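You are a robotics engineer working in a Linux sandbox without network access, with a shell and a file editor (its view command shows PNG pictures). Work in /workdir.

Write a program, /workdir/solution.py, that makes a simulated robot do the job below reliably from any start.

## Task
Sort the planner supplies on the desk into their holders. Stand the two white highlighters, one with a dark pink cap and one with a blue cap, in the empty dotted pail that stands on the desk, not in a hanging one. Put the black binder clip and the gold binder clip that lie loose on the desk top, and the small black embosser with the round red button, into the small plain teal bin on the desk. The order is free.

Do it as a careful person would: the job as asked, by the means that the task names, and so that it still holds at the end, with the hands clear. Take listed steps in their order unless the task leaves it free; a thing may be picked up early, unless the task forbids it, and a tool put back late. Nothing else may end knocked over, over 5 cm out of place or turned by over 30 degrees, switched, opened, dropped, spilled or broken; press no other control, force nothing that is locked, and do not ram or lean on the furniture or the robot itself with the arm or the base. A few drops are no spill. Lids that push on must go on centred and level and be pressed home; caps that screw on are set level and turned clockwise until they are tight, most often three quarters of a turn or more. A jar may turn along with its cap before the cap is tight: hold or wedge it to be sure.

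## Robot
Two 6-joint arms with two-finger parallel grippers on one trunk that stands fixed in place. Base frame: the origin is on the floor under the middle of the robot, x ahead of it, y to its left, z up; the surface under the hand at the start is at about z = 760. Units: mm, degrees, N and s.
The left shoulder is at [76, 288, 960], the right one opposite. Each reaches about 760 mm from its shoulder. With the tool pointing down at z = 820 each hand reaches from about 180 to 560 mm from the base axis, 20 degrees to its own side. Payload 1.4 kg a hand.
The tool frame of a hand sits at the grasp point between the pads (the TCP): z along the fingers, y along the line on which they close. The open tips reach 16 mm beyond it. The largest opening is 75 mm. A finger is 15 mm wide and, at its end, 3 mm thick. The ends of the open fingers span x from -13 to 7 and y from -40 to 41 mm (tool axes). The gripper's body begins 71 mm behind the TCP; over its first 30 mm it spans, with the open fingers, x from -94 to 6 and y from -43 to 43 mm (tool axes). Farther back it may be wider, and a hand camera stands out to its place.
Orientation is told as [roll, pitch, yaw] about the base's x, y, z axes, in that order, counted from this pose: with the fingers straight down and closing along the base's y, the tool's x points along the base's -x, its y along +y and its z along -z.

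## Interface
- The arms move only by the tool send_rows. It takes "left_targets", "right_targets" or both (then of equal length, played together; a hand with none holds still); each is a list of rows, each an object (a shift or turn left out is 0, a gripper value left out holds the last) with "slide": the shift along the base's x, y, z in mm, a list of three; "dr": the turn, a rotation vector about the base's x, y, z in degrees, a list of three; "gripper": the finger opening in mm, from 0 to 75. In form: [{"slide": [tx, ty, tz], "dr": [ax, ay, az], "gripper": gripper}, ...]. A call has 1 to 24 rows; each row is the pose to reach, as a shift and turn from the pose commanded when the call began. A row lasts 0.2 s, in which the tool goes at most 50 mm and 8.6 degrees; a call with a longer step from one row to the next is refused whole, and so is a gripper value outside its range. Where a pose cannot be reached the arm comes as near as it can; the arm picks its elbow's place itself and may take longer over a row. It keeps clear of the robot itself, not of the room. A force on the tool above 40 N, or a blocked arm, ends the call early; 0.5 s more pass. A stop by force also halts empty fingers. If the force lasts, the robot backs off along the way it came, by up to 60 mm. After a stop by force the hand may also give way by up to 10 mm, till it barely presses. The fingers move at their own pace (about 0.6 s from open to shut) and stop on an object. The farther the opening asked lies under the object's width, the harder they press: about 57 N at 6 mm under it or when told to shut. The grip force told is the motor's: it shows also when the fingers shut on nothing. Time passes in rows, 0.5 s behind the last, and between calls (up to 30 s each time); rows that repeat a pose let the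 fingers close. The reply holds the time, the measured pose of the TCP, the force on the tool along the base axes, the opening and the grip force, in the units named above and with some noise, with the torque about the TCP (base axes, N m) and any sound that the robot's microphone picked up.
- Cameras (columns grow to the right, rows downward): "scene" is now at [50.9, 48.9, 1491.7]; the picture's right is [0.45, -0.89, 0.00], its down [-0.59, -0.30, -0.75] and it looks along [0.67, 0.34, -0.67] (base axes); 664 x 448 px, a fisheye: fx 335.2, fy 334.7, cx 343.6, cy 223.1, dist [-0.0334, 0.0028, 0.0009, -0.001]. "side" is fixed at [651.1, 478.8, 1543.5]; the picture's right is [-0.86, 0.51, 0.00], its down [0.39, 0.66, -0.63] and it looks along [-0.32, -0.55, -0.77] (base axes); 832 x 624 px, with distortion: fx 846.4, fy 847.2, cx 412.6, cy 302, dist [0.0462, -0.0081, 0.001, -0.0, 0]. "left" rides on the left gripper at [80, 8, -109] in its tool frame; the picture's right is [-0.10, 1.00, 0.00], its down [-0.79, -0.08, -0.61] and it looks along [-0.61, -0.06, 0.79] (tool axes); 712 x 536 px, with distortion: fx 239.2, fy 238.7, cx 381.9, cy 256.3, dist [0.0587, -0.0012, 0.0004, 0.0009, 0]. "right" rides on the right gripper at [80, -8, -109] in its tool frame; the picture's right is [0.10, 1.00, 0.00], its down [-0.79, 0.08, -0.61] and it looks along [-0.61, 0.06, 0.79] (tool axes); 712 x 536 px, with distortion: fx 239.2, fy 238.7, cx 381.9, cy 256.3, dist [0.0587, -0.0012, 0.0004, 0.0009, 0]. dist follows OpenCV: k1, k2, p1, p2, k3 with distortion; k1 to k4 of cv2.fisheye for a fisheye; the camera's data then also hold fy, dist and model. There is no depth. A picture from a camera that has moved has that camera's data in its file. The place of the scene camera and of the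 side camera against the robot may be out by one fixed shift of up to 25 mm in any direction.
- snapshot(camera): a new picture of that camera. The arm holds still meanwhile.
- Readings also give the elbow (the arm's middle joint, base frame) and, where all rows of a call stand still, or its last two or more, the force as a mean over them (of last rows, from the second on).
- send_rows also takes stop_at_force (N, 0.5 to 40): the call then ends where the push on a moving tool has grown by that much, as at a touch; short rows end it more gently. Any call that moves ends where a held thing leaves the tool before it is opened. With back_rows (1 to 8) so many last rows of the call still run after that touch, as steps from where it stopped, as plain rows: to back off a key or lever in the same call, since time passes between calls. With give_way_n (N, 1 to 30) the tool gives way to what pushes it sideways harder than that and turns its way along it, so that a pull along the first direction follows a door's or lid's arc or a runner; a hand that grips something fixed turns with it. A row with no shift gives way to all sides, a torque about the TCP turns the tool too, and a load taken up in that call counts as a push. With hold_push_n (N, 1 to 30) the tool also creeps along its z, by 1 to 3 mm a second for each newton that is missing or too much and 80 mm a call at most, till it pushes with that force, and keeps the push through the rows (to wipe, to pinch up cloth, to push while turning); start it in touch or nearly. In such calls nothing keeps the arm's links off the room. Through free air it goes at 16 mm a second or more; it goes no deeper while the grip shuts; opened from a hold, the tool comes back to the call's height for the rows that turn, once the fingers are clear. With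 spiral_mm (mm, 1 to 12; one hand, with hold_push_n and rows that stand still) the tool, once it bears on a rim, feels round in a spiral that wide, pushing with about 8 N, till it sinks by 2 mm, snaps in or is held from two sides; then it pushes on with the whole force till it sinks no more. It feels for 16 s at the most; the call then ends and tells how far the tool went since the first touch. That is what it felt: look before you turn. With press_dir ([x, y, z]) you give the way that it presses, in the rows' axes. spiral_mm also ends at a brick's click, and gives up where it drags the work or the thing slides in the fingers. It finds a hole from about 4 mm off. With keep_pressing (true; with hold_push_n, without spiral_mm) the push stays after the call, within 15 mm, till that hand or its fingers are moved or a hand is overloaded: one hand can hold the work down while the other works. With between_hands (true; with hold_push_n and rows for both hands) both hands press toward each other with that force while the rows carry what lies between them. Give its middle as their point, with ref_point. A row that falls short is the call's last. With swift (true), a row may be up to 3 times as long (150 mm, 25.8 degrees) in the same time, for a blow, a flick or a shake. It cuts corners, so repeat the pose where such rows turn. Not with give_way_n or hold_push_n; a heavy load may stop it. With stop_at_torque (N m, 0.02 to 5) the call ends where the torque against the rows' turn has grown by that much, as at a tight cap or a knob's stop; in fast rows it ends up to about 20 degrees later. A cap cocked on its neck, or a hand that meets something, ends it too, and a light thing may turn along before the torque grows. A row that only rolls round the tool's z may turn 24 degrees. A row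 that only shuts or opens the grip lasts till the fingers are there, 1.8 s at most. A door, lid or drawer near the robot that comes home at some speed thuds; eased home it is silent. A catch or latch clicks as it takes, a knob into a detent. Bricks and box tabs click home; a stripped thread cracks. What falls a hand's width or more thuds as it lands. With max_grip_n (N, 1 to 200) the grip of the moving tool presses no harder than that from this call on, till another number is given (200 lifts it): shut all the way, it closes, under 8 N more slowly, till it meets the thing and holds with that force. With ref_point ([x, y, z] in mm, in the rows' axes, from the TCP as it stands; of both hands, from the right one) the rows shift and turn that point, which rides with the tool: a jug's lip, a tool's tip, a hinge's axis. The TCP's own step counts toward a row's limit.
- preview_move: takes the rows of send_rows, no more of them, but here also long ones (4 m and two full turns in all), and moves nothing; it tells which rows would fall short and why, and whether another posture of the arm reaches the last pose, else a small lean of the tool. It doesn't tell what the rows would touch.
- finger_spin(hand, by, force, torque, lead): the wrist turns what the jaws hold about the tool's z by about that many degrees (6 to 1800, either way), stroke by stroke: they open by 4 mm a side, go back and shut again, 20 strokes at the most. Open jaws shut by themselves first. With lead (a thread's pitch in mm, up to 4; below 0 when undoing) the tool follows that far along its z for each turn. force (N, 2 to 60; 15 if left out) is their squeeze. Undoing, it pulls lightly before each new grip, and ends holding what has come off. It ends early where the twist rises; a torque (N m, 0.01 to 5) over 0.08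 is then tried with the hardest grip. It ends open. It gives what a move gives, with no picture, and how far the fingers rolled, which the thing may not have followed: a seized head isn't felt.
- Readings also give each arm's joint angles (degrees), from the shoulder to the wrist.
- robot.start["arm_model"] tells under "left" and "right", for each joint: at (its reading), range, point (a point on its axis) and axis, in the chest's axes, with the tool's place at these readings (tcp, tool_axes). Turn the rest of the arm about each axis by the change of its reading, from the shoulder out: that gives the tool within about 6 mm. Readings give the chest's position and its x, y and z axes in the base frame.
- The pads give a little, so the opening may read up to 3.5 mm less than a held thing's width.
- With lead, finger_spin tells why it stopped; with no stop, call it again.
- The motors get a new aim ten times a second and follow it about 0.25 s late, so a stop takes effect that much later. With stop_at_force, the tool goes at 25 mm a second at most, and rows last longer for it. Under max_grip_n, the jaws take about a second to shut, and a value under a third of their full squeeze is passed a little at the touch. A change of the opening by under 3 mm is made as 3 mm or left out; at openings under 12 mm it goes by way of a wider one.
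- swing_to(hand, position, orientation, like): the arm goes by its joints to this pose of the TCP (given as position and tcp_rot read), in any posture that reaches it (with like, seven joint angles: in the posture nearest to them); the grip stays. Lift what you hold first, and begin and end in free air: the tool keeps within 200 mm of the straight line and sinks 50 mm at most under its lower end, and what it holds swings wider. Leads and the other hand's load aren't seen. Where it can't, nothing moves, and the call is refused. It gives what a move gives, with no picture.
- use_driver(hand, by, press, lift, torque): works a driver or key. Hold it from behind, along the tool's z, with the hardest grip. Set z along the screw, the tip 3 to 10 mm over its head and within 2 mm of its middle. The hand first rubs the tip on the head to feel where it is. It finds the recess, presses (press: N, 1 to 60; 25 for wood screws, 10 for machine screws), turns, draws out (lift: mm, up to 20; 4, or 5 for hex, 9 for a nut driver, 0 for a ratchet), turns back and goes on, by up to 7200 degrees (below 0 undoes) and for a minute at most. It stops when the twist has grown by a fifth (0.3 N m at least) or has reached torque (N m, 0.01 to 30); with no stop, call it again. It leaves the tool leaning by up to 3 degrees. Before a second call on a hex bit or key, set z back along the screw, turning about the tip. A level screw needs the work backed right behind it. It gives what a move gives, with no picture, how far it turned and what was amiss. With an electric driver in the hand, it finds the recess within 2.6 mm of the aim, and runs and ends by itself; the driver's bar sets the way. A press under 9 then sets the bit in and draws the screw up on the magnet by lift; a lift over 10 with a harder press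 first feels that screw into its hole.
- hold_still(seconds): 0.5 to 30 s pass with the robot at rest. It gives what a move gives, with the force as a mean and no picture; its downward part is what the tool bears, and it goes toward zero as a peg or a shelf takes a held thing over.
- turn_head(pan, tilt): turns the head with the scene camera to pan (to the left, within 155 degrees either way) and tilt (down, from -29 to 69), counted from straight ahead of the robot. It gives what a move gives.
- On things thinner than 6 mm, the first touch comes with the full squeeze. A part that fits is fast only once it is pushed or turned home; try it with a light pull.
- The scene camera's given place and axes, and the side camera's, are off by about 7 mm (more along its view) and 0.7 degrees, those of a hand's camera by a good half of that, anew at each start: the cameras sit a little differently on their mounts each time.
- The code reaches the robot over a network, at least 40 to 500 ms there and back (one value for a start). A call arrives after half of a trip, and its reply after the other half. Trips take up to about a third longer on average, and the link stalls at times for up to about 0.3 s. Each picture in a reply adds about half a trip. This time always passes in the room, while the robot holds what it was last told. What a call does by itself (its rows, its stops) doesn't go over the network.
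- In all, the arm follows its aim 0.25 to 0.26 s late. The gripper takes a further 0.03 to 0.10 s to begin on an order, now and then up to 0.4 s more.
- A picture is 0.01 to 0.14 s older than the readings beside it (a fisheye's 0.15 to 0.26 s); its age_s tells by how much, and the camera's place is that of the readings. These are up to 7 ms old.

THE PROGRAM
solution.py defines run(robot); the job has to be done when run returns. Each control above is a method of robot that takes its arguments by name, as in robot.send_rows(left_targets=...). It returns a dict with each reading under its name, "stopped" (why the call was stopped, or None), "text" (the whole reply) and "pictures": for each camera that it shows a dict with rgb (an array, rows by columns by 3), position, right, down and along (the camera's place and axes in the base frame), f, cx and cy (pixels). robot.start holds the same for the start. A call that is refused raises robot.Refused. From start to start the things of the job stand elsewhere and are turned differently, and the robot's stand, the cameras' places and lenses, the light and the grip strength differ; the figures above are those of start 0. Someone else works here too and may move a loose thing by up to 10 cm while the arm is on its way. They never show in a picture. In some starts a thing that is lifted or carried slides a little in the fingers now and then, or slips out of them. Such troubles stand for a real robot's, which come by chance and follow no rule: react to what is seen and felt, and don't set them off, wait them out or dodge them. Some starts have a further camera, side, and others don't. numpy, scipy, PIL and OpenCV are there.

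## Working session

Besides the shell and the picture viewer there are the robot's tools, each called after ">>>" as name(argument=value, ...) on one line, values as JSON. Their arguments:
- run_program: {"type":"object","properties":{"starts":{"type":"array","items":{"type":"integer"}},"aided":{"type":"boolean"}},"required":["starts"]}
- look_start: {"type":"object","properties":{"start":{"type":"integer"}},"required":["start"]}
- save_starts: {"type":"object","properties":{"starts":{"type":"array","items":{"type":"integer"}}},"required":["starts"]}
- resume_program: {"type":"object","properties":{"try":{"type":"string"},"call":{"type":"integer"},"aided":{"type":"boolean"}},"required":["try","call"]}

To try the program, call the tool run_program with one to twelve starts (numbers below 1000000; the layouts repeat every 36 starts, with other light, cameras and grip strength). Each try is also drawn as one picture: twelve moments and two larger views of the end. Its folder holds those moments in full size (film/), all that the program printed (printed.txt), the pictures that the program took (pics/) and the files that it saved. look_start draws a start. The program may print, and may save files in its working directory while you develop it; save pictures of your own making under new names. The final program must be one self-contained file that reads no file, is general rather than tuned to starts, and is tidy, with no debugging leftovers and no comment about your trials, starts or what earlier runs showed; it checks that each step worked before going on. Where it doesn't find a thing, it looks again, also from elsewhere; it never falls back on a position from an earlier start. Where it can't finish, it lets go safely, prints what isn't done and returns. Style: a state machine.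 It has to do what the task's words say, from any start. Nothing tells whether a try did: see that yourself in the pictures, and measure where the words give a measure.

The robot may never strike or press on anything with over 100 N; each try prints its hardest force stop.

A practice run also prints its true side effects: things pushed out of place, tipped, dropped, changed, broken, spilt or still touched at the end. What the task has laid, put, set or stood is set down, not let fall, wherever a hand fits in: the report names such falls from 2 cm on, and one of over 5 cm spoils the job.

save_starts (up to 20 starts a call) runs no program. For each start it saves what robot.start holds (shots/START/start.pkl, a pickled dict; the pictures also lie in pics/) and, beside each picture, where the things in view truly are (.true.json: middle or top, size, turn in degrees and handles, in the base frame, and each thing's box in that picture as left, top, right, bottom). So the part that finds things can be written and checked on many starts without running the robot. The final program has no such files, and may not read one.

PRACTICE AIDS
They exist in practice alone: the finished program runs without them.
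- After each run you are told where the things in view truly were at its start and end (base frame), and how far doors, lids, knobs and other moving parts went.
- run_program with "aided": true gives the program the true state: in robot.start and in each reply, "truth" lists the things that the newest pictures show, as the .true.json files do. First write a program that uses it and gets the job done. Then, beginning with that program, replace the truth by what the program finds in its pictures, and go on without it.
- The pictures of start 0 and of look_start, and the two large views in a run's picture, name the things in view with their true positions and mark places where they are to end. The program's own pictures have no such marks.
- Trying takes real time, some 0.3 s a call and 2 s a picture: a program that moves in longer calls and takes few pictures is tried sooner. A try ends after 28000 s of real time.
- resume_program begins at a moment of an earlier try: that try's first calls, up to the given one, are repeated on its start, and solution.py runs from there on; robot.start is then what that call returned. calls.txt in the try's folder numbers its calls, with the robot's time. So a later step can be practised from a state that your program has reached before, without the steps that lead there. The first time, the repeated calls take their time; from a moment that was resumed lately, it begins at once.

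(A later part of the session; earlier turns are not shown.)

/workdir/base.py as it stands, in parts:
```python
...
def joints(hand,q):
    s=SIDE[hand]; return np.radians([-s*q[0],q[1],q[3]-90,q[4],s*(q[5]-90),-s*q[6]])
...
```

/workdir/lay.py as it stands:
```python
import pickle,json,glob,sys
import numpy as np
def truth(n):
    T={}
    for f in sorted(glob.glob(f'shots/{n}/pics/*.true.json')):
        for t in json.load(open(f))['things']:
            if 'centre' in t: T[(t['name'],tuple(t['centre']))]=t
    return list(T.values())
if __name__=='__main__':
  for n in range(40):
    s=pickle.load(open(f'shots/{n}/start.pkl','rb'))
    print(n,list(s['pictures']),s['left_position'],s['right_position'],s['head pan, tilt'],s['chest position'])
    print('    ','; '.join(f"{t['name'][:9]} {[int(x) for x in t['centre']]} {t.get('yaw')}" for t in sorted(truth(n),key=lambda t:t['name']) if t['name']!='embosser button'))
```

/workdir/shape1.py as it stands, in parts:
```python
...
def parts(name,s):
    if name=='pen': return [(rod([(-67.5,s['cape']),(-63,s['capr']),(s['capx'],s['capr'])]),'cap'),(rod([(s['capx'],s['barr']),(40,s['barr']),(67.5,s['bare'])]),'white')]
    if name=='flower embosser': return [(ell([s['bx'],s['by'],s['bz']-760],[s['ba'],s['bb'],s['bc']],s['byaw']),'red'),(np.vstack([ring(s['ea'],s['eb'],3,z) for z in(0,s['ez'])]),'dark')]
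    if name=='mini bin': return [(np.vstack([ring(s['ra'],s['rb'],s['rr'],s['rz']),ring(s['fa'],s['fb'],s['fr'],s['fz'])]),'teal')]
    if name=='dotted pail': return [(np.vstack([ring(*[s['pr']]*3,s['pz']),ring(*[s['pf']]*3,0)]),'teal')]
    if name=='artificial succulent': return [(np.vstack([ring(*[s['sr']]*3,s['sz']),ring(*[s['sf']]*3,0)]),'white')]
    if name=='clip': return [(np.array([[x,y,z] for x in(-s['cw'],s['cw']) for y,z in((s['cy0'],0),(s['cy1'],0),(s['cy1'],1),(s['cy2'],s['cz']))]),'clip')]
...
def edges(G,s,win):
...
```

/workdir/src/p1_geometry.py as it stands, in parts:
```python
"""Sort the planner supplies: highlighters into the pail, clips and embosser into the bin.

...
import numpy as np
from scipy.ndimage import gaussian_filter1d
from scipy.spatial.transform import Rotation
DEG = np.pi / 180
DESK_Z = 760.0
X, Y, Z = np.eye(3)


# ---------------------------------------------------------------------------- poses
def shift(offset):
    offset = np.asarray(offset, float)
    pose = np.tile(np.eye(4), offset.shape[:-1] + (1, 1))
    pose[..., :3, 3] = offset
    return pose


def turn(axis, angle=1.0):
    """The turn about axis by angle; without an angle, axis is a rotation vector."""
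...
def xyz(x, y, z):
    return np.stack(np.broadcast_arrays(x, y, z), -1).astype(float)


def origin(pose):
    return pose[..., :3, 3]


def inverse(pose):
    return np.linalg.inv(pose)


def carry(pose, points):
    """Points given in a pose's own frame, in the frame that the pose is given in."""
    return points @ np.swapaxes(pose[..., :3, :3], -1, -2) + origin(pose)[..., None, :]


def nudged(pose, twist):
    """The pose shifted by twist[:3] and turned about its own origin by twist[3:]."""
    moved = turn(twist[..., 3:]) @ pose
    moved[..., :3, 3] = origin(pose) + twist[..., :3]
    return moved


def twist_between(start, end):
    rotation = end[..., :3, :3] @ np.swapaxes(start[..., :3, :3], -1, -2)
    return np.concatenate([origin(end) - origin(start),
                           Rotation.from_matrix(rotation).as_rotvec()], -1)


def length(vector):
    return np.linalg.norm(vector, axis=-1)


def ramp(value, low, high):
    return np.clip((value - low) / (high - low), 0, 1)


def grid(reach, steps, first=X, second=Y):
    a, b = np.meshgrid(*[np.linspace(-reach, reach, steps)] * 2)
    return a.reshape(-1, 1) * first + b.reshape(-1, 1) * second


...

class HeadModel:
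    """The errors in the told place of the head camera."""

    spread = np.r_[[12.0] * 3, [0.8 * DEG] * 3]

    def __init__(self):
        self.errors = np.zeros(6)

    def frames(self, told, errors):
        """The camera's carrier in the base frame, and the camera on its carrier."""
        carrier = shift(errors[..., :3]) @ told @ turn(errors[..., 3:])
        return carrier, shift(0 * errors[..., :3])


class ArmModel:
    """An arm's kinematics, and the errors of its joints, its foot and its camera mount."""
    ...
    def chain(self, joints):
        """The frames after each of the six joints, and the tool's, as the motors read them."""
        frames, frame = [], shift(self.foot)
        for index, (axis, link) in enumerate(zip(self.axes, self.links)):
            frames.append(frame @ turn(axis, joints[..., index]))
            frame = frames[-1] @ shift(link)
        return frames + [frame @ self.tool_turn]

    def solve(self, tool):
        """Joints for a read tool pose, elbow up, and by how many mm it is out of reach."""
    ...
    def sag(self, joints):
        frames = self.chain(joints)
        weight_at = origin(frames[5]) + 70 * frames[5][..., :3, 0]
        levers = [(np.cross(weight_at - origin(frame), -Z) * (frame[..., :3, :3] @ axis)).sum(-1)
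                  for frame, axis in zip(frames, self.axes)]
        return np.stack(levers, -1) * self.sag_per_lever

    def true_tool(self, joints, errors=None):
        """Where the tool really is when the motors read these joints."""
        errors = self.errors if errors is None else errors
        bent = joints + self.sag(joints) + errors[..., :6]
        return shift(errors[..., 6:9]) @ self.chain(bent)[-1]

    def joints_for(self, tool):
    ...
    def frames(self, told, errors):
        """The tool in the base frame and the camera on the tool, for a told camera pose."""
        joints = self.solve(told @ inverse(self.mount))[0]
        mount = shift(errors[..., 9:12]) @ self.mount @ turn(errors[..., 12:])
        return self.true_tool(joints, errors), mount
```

View /workdir/v/a.png

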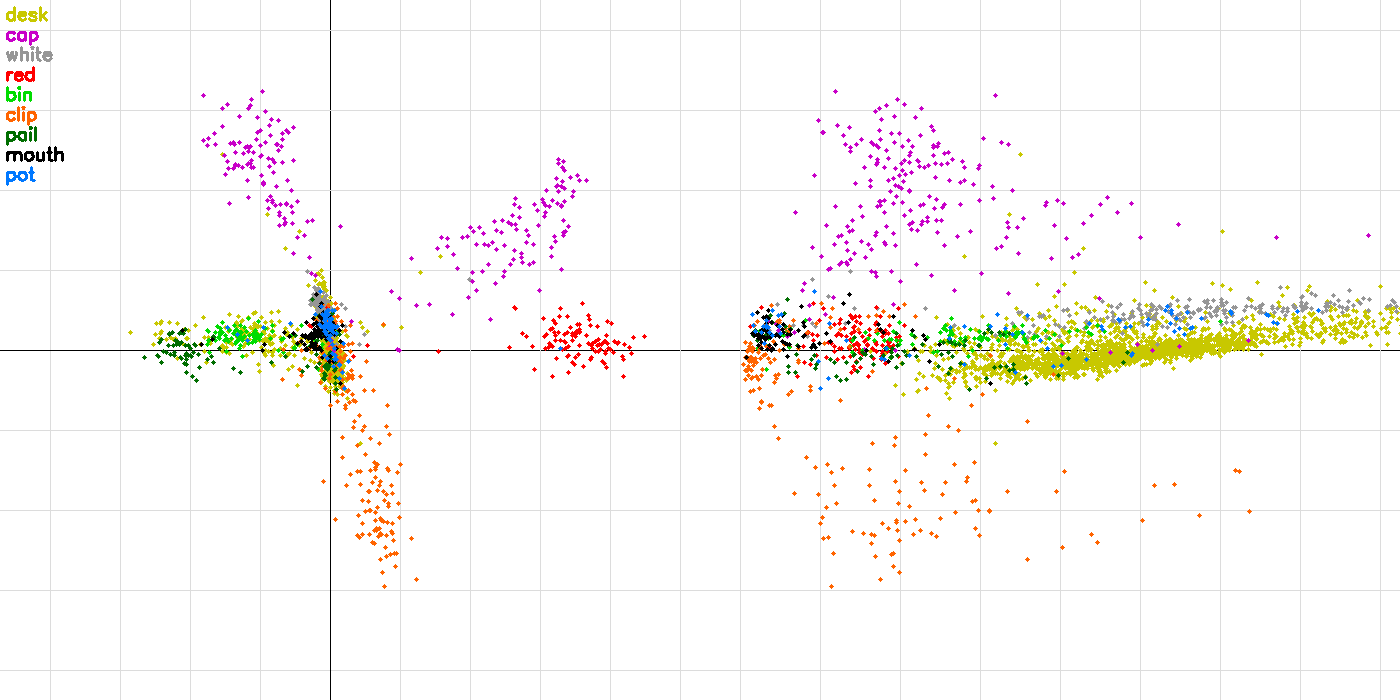

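```bash
cd /workdir; python3 - <<'E'
s=open('src/p1_geometry.py').read()
s=s.replace("from scipy.ndimage import gaussian_filter1d","from scipy.ndimage import gaussian_filter1d, map_coordinates")
s=s.replace("X, Y, Z = np.eye(3)\n","X, Y, Z = np.eye(3)\nDICE = np.random.default_rng(0)\n")
s=s.replace('''def grid(reach, steps, first=X, second=Y):
    a, b = np.meshgrid(*[np.linspace(-reach, reach, steps)] * 2)
    return a.reshape(-1, 1) * first + b.reshape(-1, 1) * second
''','''def grid(xs, ys, zs):
    return np.stack(np.meshgrid(xs, ys, zs), -1).reshape(-1, 3).astype(float)


def balls(centres, radius):
    """Rows of x, y, z and radius."""
    centres = np.reshape(centres, (-1, 3))
    return np.c_[centres, np.full(len(centres), radius)]


def carry_balls(pose, rows):
    centres = carry(pose, rows[:, :3])
    return np.concatenate([centres, 0 * centres[..., :1] + rows[:, 3:]], -1)
''')
s=s.replace('''    def true_tool(self, joints, errors=None):
        """Where the tool really is when the motors read these joints."""
        errors = self.errors if errors is None else errors
        bent = joints + self.sag(joints) + errors[..., :6]
        return shift(errors[..., 6:9]) @ self.chain(bent)[-1]
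''','''    def true_chain(self, joints, errors):
        """Where the frames really are when the motors read these joints."""
        bent = joints + self.sag(joints) + errors[..., :6]
        return shift(errors[..., 6:9]) @ np.array(self.chain(bent))

    def true_tool(self, joints):
        return self.true_chain(joints, self.errors)[-1]
''')
s=s.replace('''        return self.true_tool(joints, errors), mount
''','''        return self.true_chain(joints, errors)[-1], mount

    def hand(self, gap):
        """Balls that fill the hand, in the tool frame."""
        rows = [balls(grid([-80, -56, -32, -8], [-29, 0, 29], -76), 17),
                balls(grid(-44, 0, [-105, -135, -165]), 33),
                balls(grid([0, 25, 50], 0, -120), 11), balls([89, 8 * self.side, -120], 25)]
        for z, back, radius, count in FINGER_ROWS:
            out = gap / 2 + radius
            rows.append(balls(grid(np.linspace(back, 7 - radius, count), [-out, out], z), radius))
        return np.vstack(rows)

    def body(self, joints, gap):
        """Balls that fill the hand and the arm, in the base frame."""
        frames = self.true_chain(joints, self.errors)
        pieces = [carry_balls(frames[index], rows) for index, rows in LINK_BALLS.items()]
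        return np.concatenate(pieces + [carry_balls(frames[-1], self.hand(gap))], -2)
''')
s=s.replace('''class HeadModel:''','''FINGER_ROWS = ((14, -3, 2, 3), (9, -7, 2.6, 3), (3, -11, 3.5, 4), (-4, -16, 4.5, 4),
               (-13, -22, 6.3, 4), (-24, -30, 8.5, 4), (-37, -42, 11.5, 4), (-56, -84, 15, 6))
LINK_BALLS = {1: balls(grid(0, 0, [60, 130, 200, 264]), 54),
              2: balls(grid([50, 100, 150, 200], 0, 55), 44),
              3: balls([[0, 0, 0], [35, 0, 50], [74, 0, 68]], 44)}


class HeadModel:''')
open('src/p1_geometry.py','w').write(s)
E
cat > src/p2_things.py <<'E'
# ---------------------------------------------------------------------------- the things

class Solid(namedtuple("Solid", "x y z corner taper wall", defaults=(0, 0, 0))):
    """An upright box over three ranges; it may have round corners, narrow down and be hollow."""

    def distance(self, points):
        x, y, z = np.moveaxis(points, -1, 0)
        dx, dy, dz = (np.maximum(low - value, value - high)
                      for value, (low, high) in zip((x, y, z), self))
        out = corner_distance(dx + self.corner, dy + self.corner) - self.corner
        out = out + self.taper * np.maximum(self.z[1] - z, 0)
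        return corner_distance(np.maximum(out, -out - self.wall) if self.wall else out, dz)


class Bail(namedtuple("Bail", "radius hinge_z")):
    """A wire handle that stands up as a half ring in the xz plane."""

    def distance(self, points):
        x, y, z = np.moveaxis(points, -1, 0)
        return np.hypot(np.hypot(x, np.maximum(z - self.hinge_z, 0)) - self.radius, y) - 2

    def points(self, angles):
        return xyz(self.radius * np.cos(angles), 0, self.hinge_z + self.radius * np.sin(angles))


def corner_distance(first, second):
    inside = np.minimum(np.maximum(first, second), 0)
    return inside + np.sqrt(np.maximum(first, 0) ** 2 + np.maximum(second, 0) ** 2)


def ring(half_x, half_y, corner, z, count=32):
    angle = (np.arange(count) + 0.5) * 2 * np.pi / count
    cos, sin = np.cos(angle), np.sin(angle)
    return xyz(np.sign(cos) * (half_x - corner) + corner * cos,
               np.sign(sin) * (half_y - corner) + corner * sin, z)


def lathe(profile, count=40):
    return np.vstack([ring(radius, radius, radius, z, count) for z, radius in profile])


def globe(count):
    latitudes = np.linspace(-1.5, 1.5, count // 2 + 1)
    return lathe(zip(np.sin(latitudes), np.cos(latitudes)), count)


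# A shape's frame lies on the desk under its middle. The cameras see its convex parts, the hand
# avoids its solids, its balls fill it when it is carried, and rests are the ways it can lie.
Part = namedtuple("Part", "colour corners")
Shape = namedtuple("Shape", "parts solids balls rests", defaults=((), None, (np.eye(4),)))


def highlighter(cap_colour):
    lying = shift(6.5 * Z) @ turn(Y, 90 * DEG)
    cap = carry(lying, lathe([(-67.5, 4), (-63, 6), (-20.5, 6)], 12))
    barrel = carry(lying, lathe([(-20.5, 5.6), (40, 5.6), (67.5, 4.4)], 12))
    return Shape([Part(cap_colour, cap), Part("white", barrel)],
                 [Solid((-68, 68), (-6.5, 6.5), (0, 13))],
                 balls(grid(np.linspace(-61.5, 61.5, 13), 0, 6.5), 6))


def binder_clip(colour):
    ends = [-12.3, 12.3]
    body = np.vstack([grid(ends, [1, 13.7], 0), grid(ends, 13.7, 1), grid(ends, 1.7, 14.4)])
    return Shape([Part(colour, body)], [Solid((-12.5, 12.5), (-16, 14), (0, 16))],
                 balls(grid([-7, 0, 7], [-10, 0, 9], 6.5), 6.5))


def fingertips(gap):
    tip = np.vstack([grid([back, 5.5], [1, 1 + thickness], z)
                     for z, back, thickness in ((16, -3, 1.5), (-30, -20, 15))])
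    return Shape([Part("dark", (tip + gap / 2 * Y) * [1, side, 1]) for side in (1, -1)])


BUTTON = shift([4, 0, 43.5]) @ turn(Y, 20 * DEG)
EMBOSSER = Shape([Part("red", carry(BUTTON, globe(20) * [24.5, 17, 11])),
                  Part("dark", grid([-26, 26], [-21.3, 21.3], [0, 16.4]))],
                 [Solid((-27, 28), (-22, 22), (0, 57))],
                 np.vstack([balls(grid([-20, -7, 7, 20], [-15, 0, 15], 8), 8),
                            balls(carry(BUTTON, grid([-13, 0, 13], 0, 0)), 13)]))
BIN = Shape([Part("teal", np.vstack([ring(49.9, 42.6, 12, 56.3), ring(43.7, 36.2, 8, 2.4)]))],
            [Solid((-50, 50), (-42.7, 42.7), (0, 60), 12, 0.11, 3)])
BAIL = Bail(54, 115)
PAIL = Shape([Part("teal", lathe([(0, 36), (106, 50)]))],
             [Solid((-50, 50), (-50, 50), (0, 110), 50, 0.125, 4), BAIL])
PLANT = Shape([Part("white", lathe([(0, 42), (84, 45.7)]))],
              [Solid((-47, 47), (-47, 47), (0, 86), 47), Solid((-38, 38), (-38, 38), (0, 135), 38)])
HOLDER_FLOOR = 4.0

# The desk's frame lies on its top at the bend of its front edge, with x pointing to the hutch.
DESK_EDGE = np.array([[0, -700, 0], [0, 0, 0], [-147, 77, 0]])
WORKTOP = Solid((-110, 400), (-560, 330), (-30, 0))
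FURNITURE = [Solid((376, 900), (-1200, 900), (38, 255)),
             Solid((376, 900), (-1200, -125), (38, 450)),
             Solid((348, 900), (170, 285), (135, 195)),
             Solid((150, 345), (-925, -372), (0, 68), 15)]
ROBOT_STAND = [Solid((-300, 132), (-370, 370), (0, 905)),
               Solid((5, 115), (245, 355), (0, 1010), 55),
               Solid((5, 115), (-355, -245), (0, 1010), 55),
               Solid((-80, 70), (-60, 60), (0, 1600), 50)]


class Place(enum.Enum):
    UNKNOWN = enum.auto()
    DESK = enum.auto()
    HAND = enum.auto()
    HOLDER = enum.auto()


class Thing:
    """A thing on the desk: what it looks like, where it belongs and where it is."""

    spread = np.array([30, 30, 0.3, 0.3 * DEG, 0.3 * DEG, 20 * DEG])

    def __init__(self, name, shape, holder=None):
        self.name, self.shape, self.holder = name, shape, holder
        self.place, self.pose = Place.UNKNOWN, np.eye(4)

    def middle(self):
        return carry(self.pose, np.vstack([part.corners for part in self.shape.parts])).mean(0)


E
cat > src/p3_vision.py <<'E'
# ---------------------------------------------------------------------------- pictures

EDGE_MIXES = {"teal": (-1, 1, 0), "red": (1, -1, 0), "pink": (1, -1, 0), "blue": (-1, 0, 1),
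              "white": (-0.5, -0.5, 1), "gold": (1, 0, -1), "dark": (-0.3, -0.3, -0.3)}

# A twist t of the pose changes the weighted misses of the outline to slopes @ t - misses.
Sighting = namedtuple("Sighting", "pose score slopes misses")


def sample(image, pixels, order=1):
    return map_coordinates(image, [pixels[..., 1], pixels[..., 0]], order=order)


class Picture:
    """A camera's picture, with maps of how well each pixel fits each of the things' colours."""

    def __init__(self, data, model):
        self.data, self.model, self.told = data, model, told_pose(data)
        self.rgb = cv2.GaussianBlur(np.asarray(data["rgb"], np.float32), (0, 0), 0.6)
        self.colours, self.edges, self.shade = {}, {}, None

    def frames(self):
        return self.model.frames(self.told, self.model.errors)

    def balance(self, desk_colour):
        rgb = self.rgb / desk_colour
        red, green, blue = np.moveaxis(np.log(rgb + 0.06), -1, 0)
        light, redness, blueness = rgb.mean(-1), red - green, blue - green
        colours = {"teal": ramp(redness, -0.15, -0.4) * ramp(blueness, 0.6, 0.35),
                   "blue": ramp(blueness, 0.4, 0.75) * ramp(redness, 0.2, 0),
                   "pink": ramp(redness, 0.4, 0.8) * ramp(blueness, 0.15, 0.4),
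                   "red": ramp(redness, 0.7, 1.2) * ramp(blueness, 0.6, 0.35),
                   "gold": ramp(blueness, -0.25, -0.6) * ramp(redness, 1.0, 0.7)}
        plain = 1 - np.max(list(colours.values()), 0)
        colours["white"] = plain * ramp(blueness - 0.15 * light, -0.08, 0.1) * ramp(light, 0.2, 0.4)
        colours["dark"] = plain * ramp(light, 0.5, 0.2)
        self.colours, self.shade = colours, np.log(light + 0.1)
        self.edges = {name: rgb @ np.float32(mix) for name, mix in EDGE_MIXES.items()}

    def project(self, points):
        """Pixels for points in the camera's frame."""
        data, dist = self.data, self.data["dist"]
        x, y, z = np.moveaxis(points, -1, 0)
        off_axis = np.sqrt(x * x + y * y) + 1e-9
        if data["model"] == "fisheye":
            angle = np.arctan2(off_axis, z)
            scale = angle * np.polyval([*dist[::-1], 1], angle**2) / off_axis
            u, v = x * scale, y * scale
        else:
            z = np.maximum(z, off_axis / 3)
            x, y, square = x / z, y / z, (off_axis / z) ** 2
            scale = np.polyval([dist[4], dist[1], dist[0], 1], square)
            scale = scale + 2 * (dist[2] * y + dist[3] * x)
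            u, v = x * scale + dist[3] * square, y * scale + dist[2] * square
        return np.stack([data["f"] * u + data["cx"], data["fy"] * v + data["cy"]], -1)


def told_pose(data):
    left, _, right = np.linalg.svd(np.array([data["right"], data["down"], data["along"]]).T)
    pose = shift(data["position"])
    pose[:3, :3] = left @ right
    return pose


class View:
    """A picture as taken from a camera pose, with a depth map of what stands in the way."""

    def __init__(self, picture, camera, cover=None):
        self.picture, self.camera = picture, camera
        self.cover = np.full(picture.rgb.shape[:2], 1e4) if cover is None else cover.copy()

    def project(self, points):
        return self.picture.project((points - origin(self.camera)) @ self.camera[:3, :3])

    def depth(self, points):
        return length(points - origin(self.camera))

    def behind(self, hulls):
        """This view, with these convex sets of points standing in the way as well."""
        view = View(self.picture, self.camera)
        for points in sorted(hulls, key=lambda points: -self.depth(points.mean(0))):
            polygon = cv2.convexHull(self.project(points).round().astype(np.int32))
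            depth = float(self.depth(points.mean(0)))
            cv2.fillConvexPoly(view.cover, polygon, depth)
            cv2.polylines(view.cover, [polygon], True, depth, 3)
        view.cover = np.minimum(view.cover, self.cover)
        return view

    def shows(self, points):
        return sample(self.cover, self.project(points), order=0) > self.depth(points)

    def outline(self, part, poses, count=24, facets=20):
        """Points evenly spread round a part's outline, with their pixels and outward normals."""
        corners = carry(poses, part.corners)
        pixels = self.project(corners)
        angle = np.linspace(0, 2 * np.pi, facets + 1)
        each = np.arange(len(poses))[:, None]
        outermost = (np.c_[np.cos(angle), np.sin(angle)] @ pixels.swapaxes(1, 2)).argmax(-1)
        polygon, sides = corners[each, outermost], np.diff(pixels[each, outermost], axis=1)
        spans = length(sides) + 1e-9
        ends = spans.cumsum(1)
        stations = (np.arange(count) + 0.5) / count * ends[:, -1:]
        side = (ends[:, None] < stations[..., None]).sum(-1)
        back = ((ends[each, side] - stations) / spans[each, side])[..., None]
        points = back * polygon[each, side] + (1 - back) * polygon[each, side + 1]
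        normals = (sides / spans[..., None])[each, side][..., ::-1] * [1, -1]
        return points, self.project(points), normals

    def share_shown(self, shape, pose):
        return np.mean([self.shows(self.outline(part, pose[None])[0]) for part in shape.parts])

    def score(self, shape, poses):
        """How much more of its colours a shape has inside its outline than outside; up to 1."""
        total, weight = 0, 0.1 * len(shape.parts)
        for part in shape.parts:
            points, pixels, normals = self.outline(part, poses)
            outward = pixels - pixels.mean(1, keepdims=True)
            offsets = [-0.4 * outward, -1.3 * normals, 1.7 * normals, 2 * normals + 0.3 * outward]
            fits = sample(self.picture.colours[part.colour], pixels + np.array(offsets))
            shown = self.shows(points)
            total = total + ((fits[0] + fits[1] - fits[2] - fits[3]) * shown).mean(1) / 2
            weight = weight + shown.mean(1)
        return 1.1 * total / weight

    def find(self, shape, poses, freedom):
        """The best match near any of these poses, which may be nudged by about freedom."""
        for scale in (1, 0.5, 0.25):
            best = poses[np.argsort(-self.score(shape, poses))[:6]]
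            steps = scale * freedom * DICE.normal(size=(120, 6))
            poses = np.concatenate([best, nudged(best[DICE.integers(len(best), size=120)], steps)])
        return self.fit(shape, poses[self.score(shape, poses).argmax()], freedom)

    def edge_misses(self, part, pose, reach):
        """How far the picture's edges lie off an outline, and how a twist shifts the outline."""
        points, pixels, normals = (item[0] for item in self.outline(part, pose[None], 48, 120))
        offsets = np.arange(-reach - 1, reach + 1.01, 0.2)
        profiles = sample(self.picture.edges[part.colour],
                          pixels[:, None] + offsets[:, None] * normals[:, None])
        falls = -5 * gaussian_filter1d(profiles, 4, order=1)
        misses, strength = offsets[falls.argmax(1)], falls.max(1)
        usable = self.shows(points) & (abs(misses) < reach) & (strength > 0.02)
        usable &= sample(self.cover, pixels + (reach + 1) * normals, order=0) > 0
        moved = carry(nudged(pose, 1e-4 * np.eye(6)) @ inverse(pose), points)
        slopes = ((self.project(moved) - pixels) * normals).sum(-1).T / 1e-4
        noise = 0.4 + 0.4 * self.picture.data["f"] / self.depth(points) + 0.02 / strength.clip(0.02)
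        return (np.c_[slopes, misses] / noise[:, None])[usable]

    def fit(self, shape, pose, freedom):
        """Draws the shape's outline onto the nearest edges of its colours."""
        step, total = np.zeros(6), np.zeros(6)
        for reach in (4, 3, 2.5, 2.5):
            pose = nudged(pose, step)
            rows = np.vstack([self.edge_misses(part, pose, reach) for part in shape.parts])
            step = np.zeros(6)
            for _ in range(3):
                weighted = rows / np.sqrt(5 + 5 * (rows[:, :6] @ step - rows[:, 6]) ** 2)[:, None]
                slopes, misses = weighted[:, :6], weighted[:, 6]
                step = np.linalg.solve(slopes.T @ slopes + np.diag(freedom**-2),
                                       slopes.T @ misses - total * freedom**-2)
            total += step
        reduced = np.linalg.qr(np.vstack([weighted, np.zeros((7, 7))]), mode="r")[:6]
        return Sighting(pose, self.score(shape, pose[None])[0], reduced[:, :6], reduced[:, 6])

    def wire_scores(self, wires):
        """How clearly a thin line runs along each of these curves."""
        pixels = self.project(wires)
        tangents = np.gradient(pixels, axis=1)
        normals = (tangents / (length(tangents)[..., None] + 1e-9))[..., ::-1] * [1, -1]
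        width = 1.5 + 2 * self.picture.data["f"] / self.depth(wires)[..., None]
        shades = sample(self.picture.shade, np.array([pixels + step * width * normals
                                                      for step in np.linspace(-2, 2, 13)]))
        left, middle, right = shades[:-6], shades[3:-3], shades[6:]
        ridges = (abs(2 * middle - left - right) - abs(left - right)).max(0).clip(0, 0.6)
        shown = self.shows(wires)
        return ((ridges - (ridges * shown).sum() / (shown.sum() + 1)) * shown).mean(1)


# ---------------------------------------------------------------------------- what is known

ON_DESK = np.array([3, 3, 0.1, 0.1 * DEG, 0.1 * DEG, 15 * DEG])
NEARBY = np.array([2, 2, 2, 0.5 * DEG, 0.5 * DEG, 4 * DEG])
IN_FINGERS = np.array([5, 1, 5, 1.5 * DEG, 6 * DEG, 1.5 * DEG])
RECOGNISED, CERTAIN = 0.3, 0.55
BALL = globe(8)


class World:
    """The places of the desk and the things, and the robot's errors, in one Kalman filter."""

    def __init__(self, models):
        self.bin, self.pail = Thing("bin", BIN), Thing("pail", PAIL)
        self.embosser = Thing("embosser", EMBOSSER, self.bin)
        self.pens = [Thing(f"{colour} highlighter", highlighter(colour), self.pail)
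                     for colour in ("blue", "pink")]
        self.clips = [Thing("gold clip", binder_clip("gold"), self.bin),
                      Thing("black clip", binder_clip("dark"), self.bin)]
        self.things = [self.bin, self.pail, *self.pens, Thing("plant", PLANT), self.embosser,
                       *self.clips]
        self.models = models
        members = models + self.things
        ends = np.cumsum([len(member.spread) for member in members])
        self.slots = {member: slice(end - len(member.spread), end)
                      for member, end in zip(members, ends)}
        self.covariance = np.diag(np.concatenate([member.spread for member in members]) ** 2)
        self.desk = None
        self.desk_colours = {}
        self.bail_votes = np.zeros(90)

    def lying(self, place):
        return [thing for thing in self.things if thing.place is place]

    def loosen(self, member, spread):
        slot = self.slots[member]
        self.covariance[slot, slot] += np.diag(spread**2)

    def put(self, thing, pose):
        """Takes a thing to lie on the desk at about this pose, forgetting where it was."""
        thing.place, thing.pose = Place.DESK, pose
        self.covariance[self.slots[thing]] = self.covariance[:, self.slots[thing]] = 0
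        self.loosen(thing, thing.spread)

    def appearances(self, view, thing, steps):
        """Where a thing (None: the tool) seems to be, were the estimates off by these steps."""
        model = view.picture.model
        carrier, mount = model.frames(view.picture.told, model.errors + steps[:, self.slots[model]])
        poses = carrier if thing is None else nudged(thing.pose, steps[:, self.slots[thing]])
        return view.camera @ inverse(carrier @ mount) @ poses

    def absorb(self, view, thing, sighting, limit=30):
        """Corrects all estimates by a sighting, unless it contradicts them."""
        size = len(self.covariance)
        step, probes = np.zeros(size), 1e-5 * np.eye(size + 1, size, -1)
        for _ in range(2):
            twists = twist_between(sighting.pose, self.appearances(view, thing, step + probes))
            slopes = sighting.slopes @ (twists[1:] - twists[0]).T / 1e-5
            news = sighting.misses - sighting.slopes @ twists[0] + slopes @ step
            trust = inverse(slopes @ self.covariance @ slopes.T + np.eye(6))
            gain = self.covariance @ slopes.T @ trust
            step = gain @ news
        if news @ trust @ news > limit:
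            return False
        kept = np.eye(size) - gain @ slopes
        self.covariance = kept @ self.covariance @ kept.T + gain @ gain.T
        for model in self.models:
            model.errors = model.errors + step[self.slots[model]]
        for other in self.lying(Place.DESK):
            other.pose = nudged(other.pose, step[self.slots[other]])
        view.camera = np.matmul(*view.picture.frames())
        return True

    def expected(self, view, thing, shape):
        """The best match of a thing among the poses that the estimates leave open."""
        steps = DICE.multivariate_normal(np.zeros(len(self.covariance)), self.covariance, 400,
                                         method="eigh")
        steps *= np.linspace(0, 2, len(steps))[:, None]
        return view.find(shape, self.appearances(view, thing, steps), NEARBY)

    def anywhere(self, view, thing):
        """The best match of a thing on the free part of the worktop."""
        part, rests = thing.shape.parts[0], np.array(thing.shape.rests)
        spots = xyz(DICE.uniform(*WORKTOP.x, 60000), DICE.uniform(*WORKTOP.y, 60000), 0)
        poses = (self.desk @ shift(spots) @ turn(Z, DICE.uniform(0, 2 * np.pi, len(spots)))
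                 @ rests[DICE.integers(len(rests), size=len(spots))])
        middles = carry(poses, part.corners.mean(0)[None])[:, 0]
        blur = 0.3 * part.corners.std(0).min() * view.picture.data["f"] / view.depth(middles).min()
        fits = sample(cv2.GaussianBlur(view.picture.colours[part.colour], (0, 0), 3 * blur),
                      view.project(middles))
        poses = poses[(fits > 0.2) & view.shows(middles) & (edge_margin(spots) > -5)]
        free = self.clearance(origin(poses) + 45 * Z, []) > -10
        free &= self.clearance(origin(poses) + 5 * Z, self.others(thing), solid=True) > 3
        return view.find(thing.shape, poses[free][:1500], ON_DESK) if free.any() else None

    def others(self, *things):
        return [thing for thing in self.lying(Place.DESK) if thing not in things]

    def clearance(self, points, things, solid=False):
        """Distances from points to the furniture, the robot's stand and these things."""
        on_desk = carry(inverse(self.desk), points)
        nearest = np.min([piece.distance(on_desk) for piece in FURNITURE]
                         + [piece.distance(points) for piece in ROBOT_STAND], 0)
        for thing in things:
            local = carry(inverse(thing.pose), points)
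            for piece in thing.shape.solids[:1] if solid else thing.shape.solids:
                nearest = np.minimum(nearest, (piece._replace(wall=0) if solid else piece).distance(local))
        return nearest

    def hulls(self, things):
        return [carry(thing.pose, part.corners) for thing in things for part in thing.shape.parts]

    def locate(self, view, thing):
        """Looks for a thing where it was, then on the whole desk; tells whether it was seen."""
        near = far = None
        if thing.place is Place.DESK:
            if view.share_shown(thing.shape, thing.pose) < 0.35:
                return None
            near = self.expected(view, thing, thing.shape)
        if near is None or near.score < CERTAIN:
            far = self.anywhere(view, thing)
        TRACE(view, thing, near, far)
        if far and far.score > max(RECOGNISED, near.score if near else 0) + 0.1:
            self.put(thing, far.pose)
            return self.absorb(view, thing, far, np.inf)
        if near is None or near.score < RECOGNISED:
            return False
        if not self.absorb(view, thing, near):
            LOG('   contradiction', thing.name)
            self.put(thing, thing.pose)
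            self.absorb(view, thing, near)
        return True

    def find_desk(self, view):
        """Fits the desk's front edge to where its bright top borders on the dark floor."""
        sides = np.diff(DESK_EDGE, axis=0)
        points = np.vstack([np.linspace(start, start + side, 30)
                            for start, side in zip(DESK_EDGE, sides)])
        inward = np.repeat(np.cross(sides / length(sides)[:, None], Z), 30, 0)

        def pose(values):
            return shift(xyz(values[..., 0], values[..., 1], DESK_Z)) @ turn(Z, values[..., 2])

        def merit(values):
            total = 0
            for width in (4, 12, 30):
                inner, outer = (carry(pose(values), points + way * inward) for way in (width, -width))
                dark_in, dark_out = (sample(view.picture.colours["dark"], view.project(side))
                                     for side in (inner, outer))
                total = total + ((dark_out - dark_in - 0.2) * view.shows(outer)).mean(1)
            return total

        values, score = best_of(merit, [(100, 500), (-350, 350), (-1.1, 1.1)], 6000, 6)
        LOG('desk', values[:2], values[2] / DEG, score)
        self.desk = pose(values) if score > 0.5 else None

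    def open_view(self, picture, bodies):
        """A view of the picture with the robot masked out and the colours set by the desk's."""
        view = View(picture, np.matmul(*picture.frames()))
        ahead = bodies[carry(inverse(view.camera), bodies[:, :3])[:, 2] > bodies[:, 3] + 20]
        plate = ROBOT_STAND[0]
        strips = [grid(np.linspace(0, plate.x[1], 3), [y, y + 74], plate.z[1])
                  for y in np.arange(*plate.y, 74)] if isinstance(picture.model, HeadModel) else []
        view = view.behind([row[:3] + 1.1 * row[3] * BALL for row in ahead] + strips)
        if self.desk is None:
            spots = grid(np.linspace(350, 550, 20), np.linspace(-250, 200, 20), DESK_Z)
        else:
            spots = carry(self.desk, grid(np.linspace(20, 370, 25), np.linspace(-360, 160, 30), 0))
        spots = spots[view.behind(self.hulls(self.others())).shows(spots)]
        if len(spots) > 20:
            columns, rows = view.project(spots).astype(int).T
            self.desk_colours[picture.model] = np.median(picture.rgb[rows, columns], 0) + 1
        picture.balance(self.desk_colours.get(picture.model, picture.rgb.mean((0, 1)) + 1))
        return view

    def observe(self, view):
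        """Updates all things on the desk; maps each to whether it was seen, None if hidden."""
        seen = {}
        for thing in self.things:
            if thing.place in (Place.DESK, Place.UNKNOWN):
                view.camera = np.matmul(*view.picture.frames())
                seen[thing] = self.locate(view.behind(self.hulls(self.others(thing))), thing)
        view.camera = np.matmul(*view.picture.frames())
        return seen


def edge_margin(points):
    """How far points in the desk's frame lie inside its front edge."""
    sides = np.diff(DESK_EDGE, axis=0)
    return (points @ np.cross(sides / length(sides)[:, None], Z).T).max(-1)


def best_of(merit, ranges, count, rounds, seeds=(), enough=np.inf):
    """The values within ranges that a batched merit rates best, by random search and breeding."""
    low, high = np.array(ranges, float).T
    values = np.vstack([*seeds, DICE.uniform(low, high, (count, len(low)))])
    rates = merit(values)
    for scale in np.geomspace(0.12, 0.015, rounds):
        if rates.max() >= enough:
            break
        best = np.argsort(-rates)[:12]
        parents = values[best[DICE.integers(len(best), size=250)]]
        steps = DICE.normal(size=parents.shape) * DICE.uniform(0, scale, (len(parents), 1))
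        children = np.clip(parents + steps * (high - low), low, high)
        values, rates = np.vstack([values[best], children]), np.r_[rates[best], merit(children)]
    return values[rates.argmax()], rates.max()


E
cat > dev.py <<'E'
import glob,pickle,time,types,sys,numpy as np,cv2
np.set_printoptions(precision=1,suppress=True,linewidth=200)
def load(log=None):
    m=types.ModuleType('sol');m.TRACE=lambda *a:None;m.LOG=log or (lambda *a:None);sys.modules['sol']=m
    for f in sorted(glob.glob('/workdir/src/p*.py')): exec(compile(open(f).read(),f,'exec'),m.__dict__)
    return m
def readpose(m,r,h):
    P=m.shift(r[h+'_position']);P[:3,:3]=m.Rotation.from_euler('xyz',r[h+'_tcp_rot'],degrees=True).as_matrix()@np.diag([-1.,1,-1]);return P
def setup(m,start):
    M={'scene':m.HeadModel()}
    for h,s in(('left',1),('right',-1)): M[h]=m.ArmModel(s,m.inverse(readpose(m,start,h))@m.told_pose(start['pictures'][h]))
    return M,m.World(list(M.values()))
def bodies(m,M,r): return np.vstack([M[h].body(M[h].solve(readpose(m,r,h))[0],r[h+'_finger_gap']) for h in('left','right')])
def draw(m,W,view,s=2,extra=(),mask=True):
    im=cv2.resize((255*(view.picture.data['rgb']/255)**.7).astype(np.uint8)[...,::-1],None,fx=s,fy=s,interpolation=cv2.INTER_CUBIC)
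    px=lambda q:((q+.5)*s*8-4).round().astype(np.int32)
    if mask: cv2.drawContours(im,cv2.findContours(cv2.resize((view.cover<9e3).astype(np.uint8),None,fx=s,fy=s),cv2.RETR_LIST,1)[0],-1,(255,120,0),1)
    for sh,P,c in [(t.shape,t.pose,(0,255,255)) for t in W.things if t.place!=m.Place.UNKNOWN]+[(a,b,(255,0,255)) for a,b in extra]:
        for p in sh.parts: cv2.polylines(im,[px(view.outline(p,P[None],90,90)[1][0])],True,c,1,cv2.LINE_AA,3)
    if W.desk is not None: cv2.polylines(im,[px(view.project(m.carry(W.desk,np.vstack([np.linspace(a,b,20) for a,b in zip(m.DESK_EDGE,m.DESK_EDGE[1:])]))))],False,(0,0,255),1,cv2.LINE_AA,3)
    if W.pail.place==m.Place.DESK:
        for q in px(view.project(m.carry(W.pail.pose,m.BAIL.points(np.linspace(0,np.pi,11))))): cv2.circle(im,tuple(int(a) for a in q),8,(0,0,255),-1,cv2.LINE_AA,3)
    return im
def tile(L,cols,out):
    h=max(i.shape[0] for i in L);w=max(i.shape[1] for i in L);o=np.zeros((-(-len(L)//cols)*h,cols*w,3),np.uint8)
    for k,i in enumerate(L): o[k//cols*h:k//cols*h+i.shape[0],k%cols*w:k%cols*w+i.shape[1]]=i
    cv2.imwrite(out,o)
KEY={'bin':'mini bin','pail':'dotted pail','plant':'artificial succulent','embosser':'flower embosser','highlighter':'highlighter','clip':'binder clip'}
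def err(t,T):
    c=[u for u in T if u['name']==KEY[t.name.split()[-1]]]
    if not c: return np.full(3,np.nan)
    u=min(c,key=lambda u:np.hypot(*(t.pose[:2,3]-u['centre'][:2])));per=180 if t.name in('bin','pail') else 360
    return np.r_[t.pose[:2,3]-u['centre'][:2],(np.degrees(np.arctan2(t.pose[1,0],t.pose[0,0]))-u['yaw']+per/2)%per-per/2]
E
cat > t1.py <<'E'
from dev import *
import lay
m=load(print);L=[]
m.TRACE=lambda v,t,n,f:print('  ',t.name,n and round(n.score,2),f and round(f.score,2),end=';')
for n in(4,11,16,12,31,22):
    st=pickle.load(open(f'shots/{n}/start.pkl','rb'));M,W=setup(m,st);t0=time.time()
    if n in(4,11,16):
        r=pickle.load(open(f'runs/005_start{n}/log.pkl','rb'))[0][1];p=r['pictures']['scene']
        B=np.vstack([M[h].body(np.radians([45*s,0,0,80,0,0]),75) for h,s in(('left',1),('right',-1))])
    else: p=st['pictures']['scene'];B=bodies(m,M,st)
    v=W.open_view(m.Picture(p,M['scene']),B);W.find_desk(v);t1=time.time();W.observe(v);print('time',t1-t0,time.time()-t1)
    print([(t.name,err(t,lay.truth(n))) for t in W.others()]);L.append(draw(m,W,v,1.4))
tile(L,2,'v/a.png')
E
python3 t1.py
```

```text
desk [322.1 151.8] -0.420438175601629 1.5108163
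   bin None 0.89;   pail None 0.62;   blue highlighter None 0.74;   pink highlighter None 0.22;   plant None 0.39;   embosser None 0.7;   gold clip None 0.93;   black clip None 0.73;time 0.34502291679382324 0.44162678718566895
[('bin', array([ 4.2, 13.1, -0.9])), ('pail', array([ -0.4,  14.9, -11.1])), ('blue highlighter', array([-3.2, 15.6,  1.2])), ('embosser', array([-1.7, 14.7, -0. ])), ('gold clip', array([ 2.4, 14.7,  2.5])), ('black clip', array([ -11.5,  227.4, -103.4]))]
desk [311.7 143.9] 0.046714624797506696 1.427517
   bin None 0.94;   pail None 0.65;   blue highlighter None 0.7;   pink highlighter None 0.76;   plant None 0.47;   embosser None 0.69;   gold clip None 0.96;   black clip None 0.6;time 0.2993886470794678 0.4326040744781494
[('bin', array([-2.9,  2.5, -0.2])), ('pail', array([-5.6,  1. ,  1. ])), ('blue highlighter', array([-2.1,  3.1,  0.4])), ('pink highlighter', array([-2. ,  0.5, -0.5])), ('plant', array([ 64.8,  99.1, -21.2])), ('embosser', array([-7.7,  0.3, -0.9])), ('gold clip', array([ -15.6,    6.3, -178.1])), ('black clip', array([ 128.7, -105.2, -108.4]))]
desk [324.4 152. ] -0.6233806889762701 1.4404052
   bin None 0.95;   pail None 0.69;   blue highlighter None 0.89;   pink highlighter None 0.62;   plant None 0.42;   embosser None 0.54;   gold clip None 0.68;   black clip None 0.83;time 0.2904350757598877 0.4418363571166992
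[('bin', array([10.3, 10.3, -1.6])), ('pail', array([-102.8,  335.4,   84.7])), ('blue highlighter', array([ 4.1, -1.7, -1. ])), ('pink highlighter', array([ 4.1, -6.3, -0.6])), ('plant', array([-105.7,  284. ,   45.3])), ('embosser', array([ 7.9,  2.2, -4.1])), ('gold clip', array([  -4.1,    4.3, -175.9])), ('black clip', array([ 138.3,  256.7, -169.7]))]
desk [354.1 -47.8] -43.95685302818829 1.2317284
   bin None 0.95;   pail None 0.81;   blue highlighter None 0.87;   pink highlighter None 0.83;   plant None 0.39;   embosser None None;   gold clip None 0.94;   black clip None 0.79;time 0.2554178237915039 0.38548707962036133
[('bin', array([25.1, -8.1,  0.3])), ('pail', array([ 18.9, -11.2,  76.6])), ('blue highlighter', array([22.2, -6. ,  1. ])), ('pink highlighter', array([ 19.4, -11.3,   1.3])), ('gold clip', array([21.1, -8.9, -3.8])), ('black clip', array([315.8,  58.6, -85.9]))]
desk [375.3 -78.5] -43.86963348541054 1.2915032
   bin None 0.92;   pail None 0.62;   blue highlighter None 0.73;   pink highlighter None 0.7;   plant None 0.42;   embosser None 0.7;   gold clip None 0.96;   black clip None 0.79;time 0.24674344062805176 0.40442681312561035
[('bin', array([12. , -3.5, -0.7])), ('pail', array([ 24.6, 376.5, -74.6])), ('blue highlighter', array([13.2, -6.9,  1.7])), ('pink highlighter', array([12.4, -7. ,  1. ])), ('plant', array([nan, nan, nan])), ('embosser', array([12.7, -5. , -1.6])), ('gold clip', array([  -2.1,  -12.8, -179.7])), ('black clip', array([249.4, 187.5, -25.7]))]
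desk [357.9 150. ] 0.5927002210301592 1.4157648
   bin None 0.61;   pail None 0.43;   blue highlighter None 0.76;   pink highlighter None 0.43;   plant None 0.18;   embosser None 0.29;   gold clip None 0.94;   black clip None 0.83;time 0.26957082748413086 0.389768123626709
[('bin', array([ 215.9, -288.8,  -77.1])), ('pail', array([nan, nan, nan])), ('blue highlighter', array([ 7.6, -0.9,  1.8])), ('pink highlighter', array([ 7.7, 15.7,  0.5])), ('gold clip', array([ -1.5,  16.2, 177.8])), ('black clip', array([  2.7,   4.2, -10.3]))]
```

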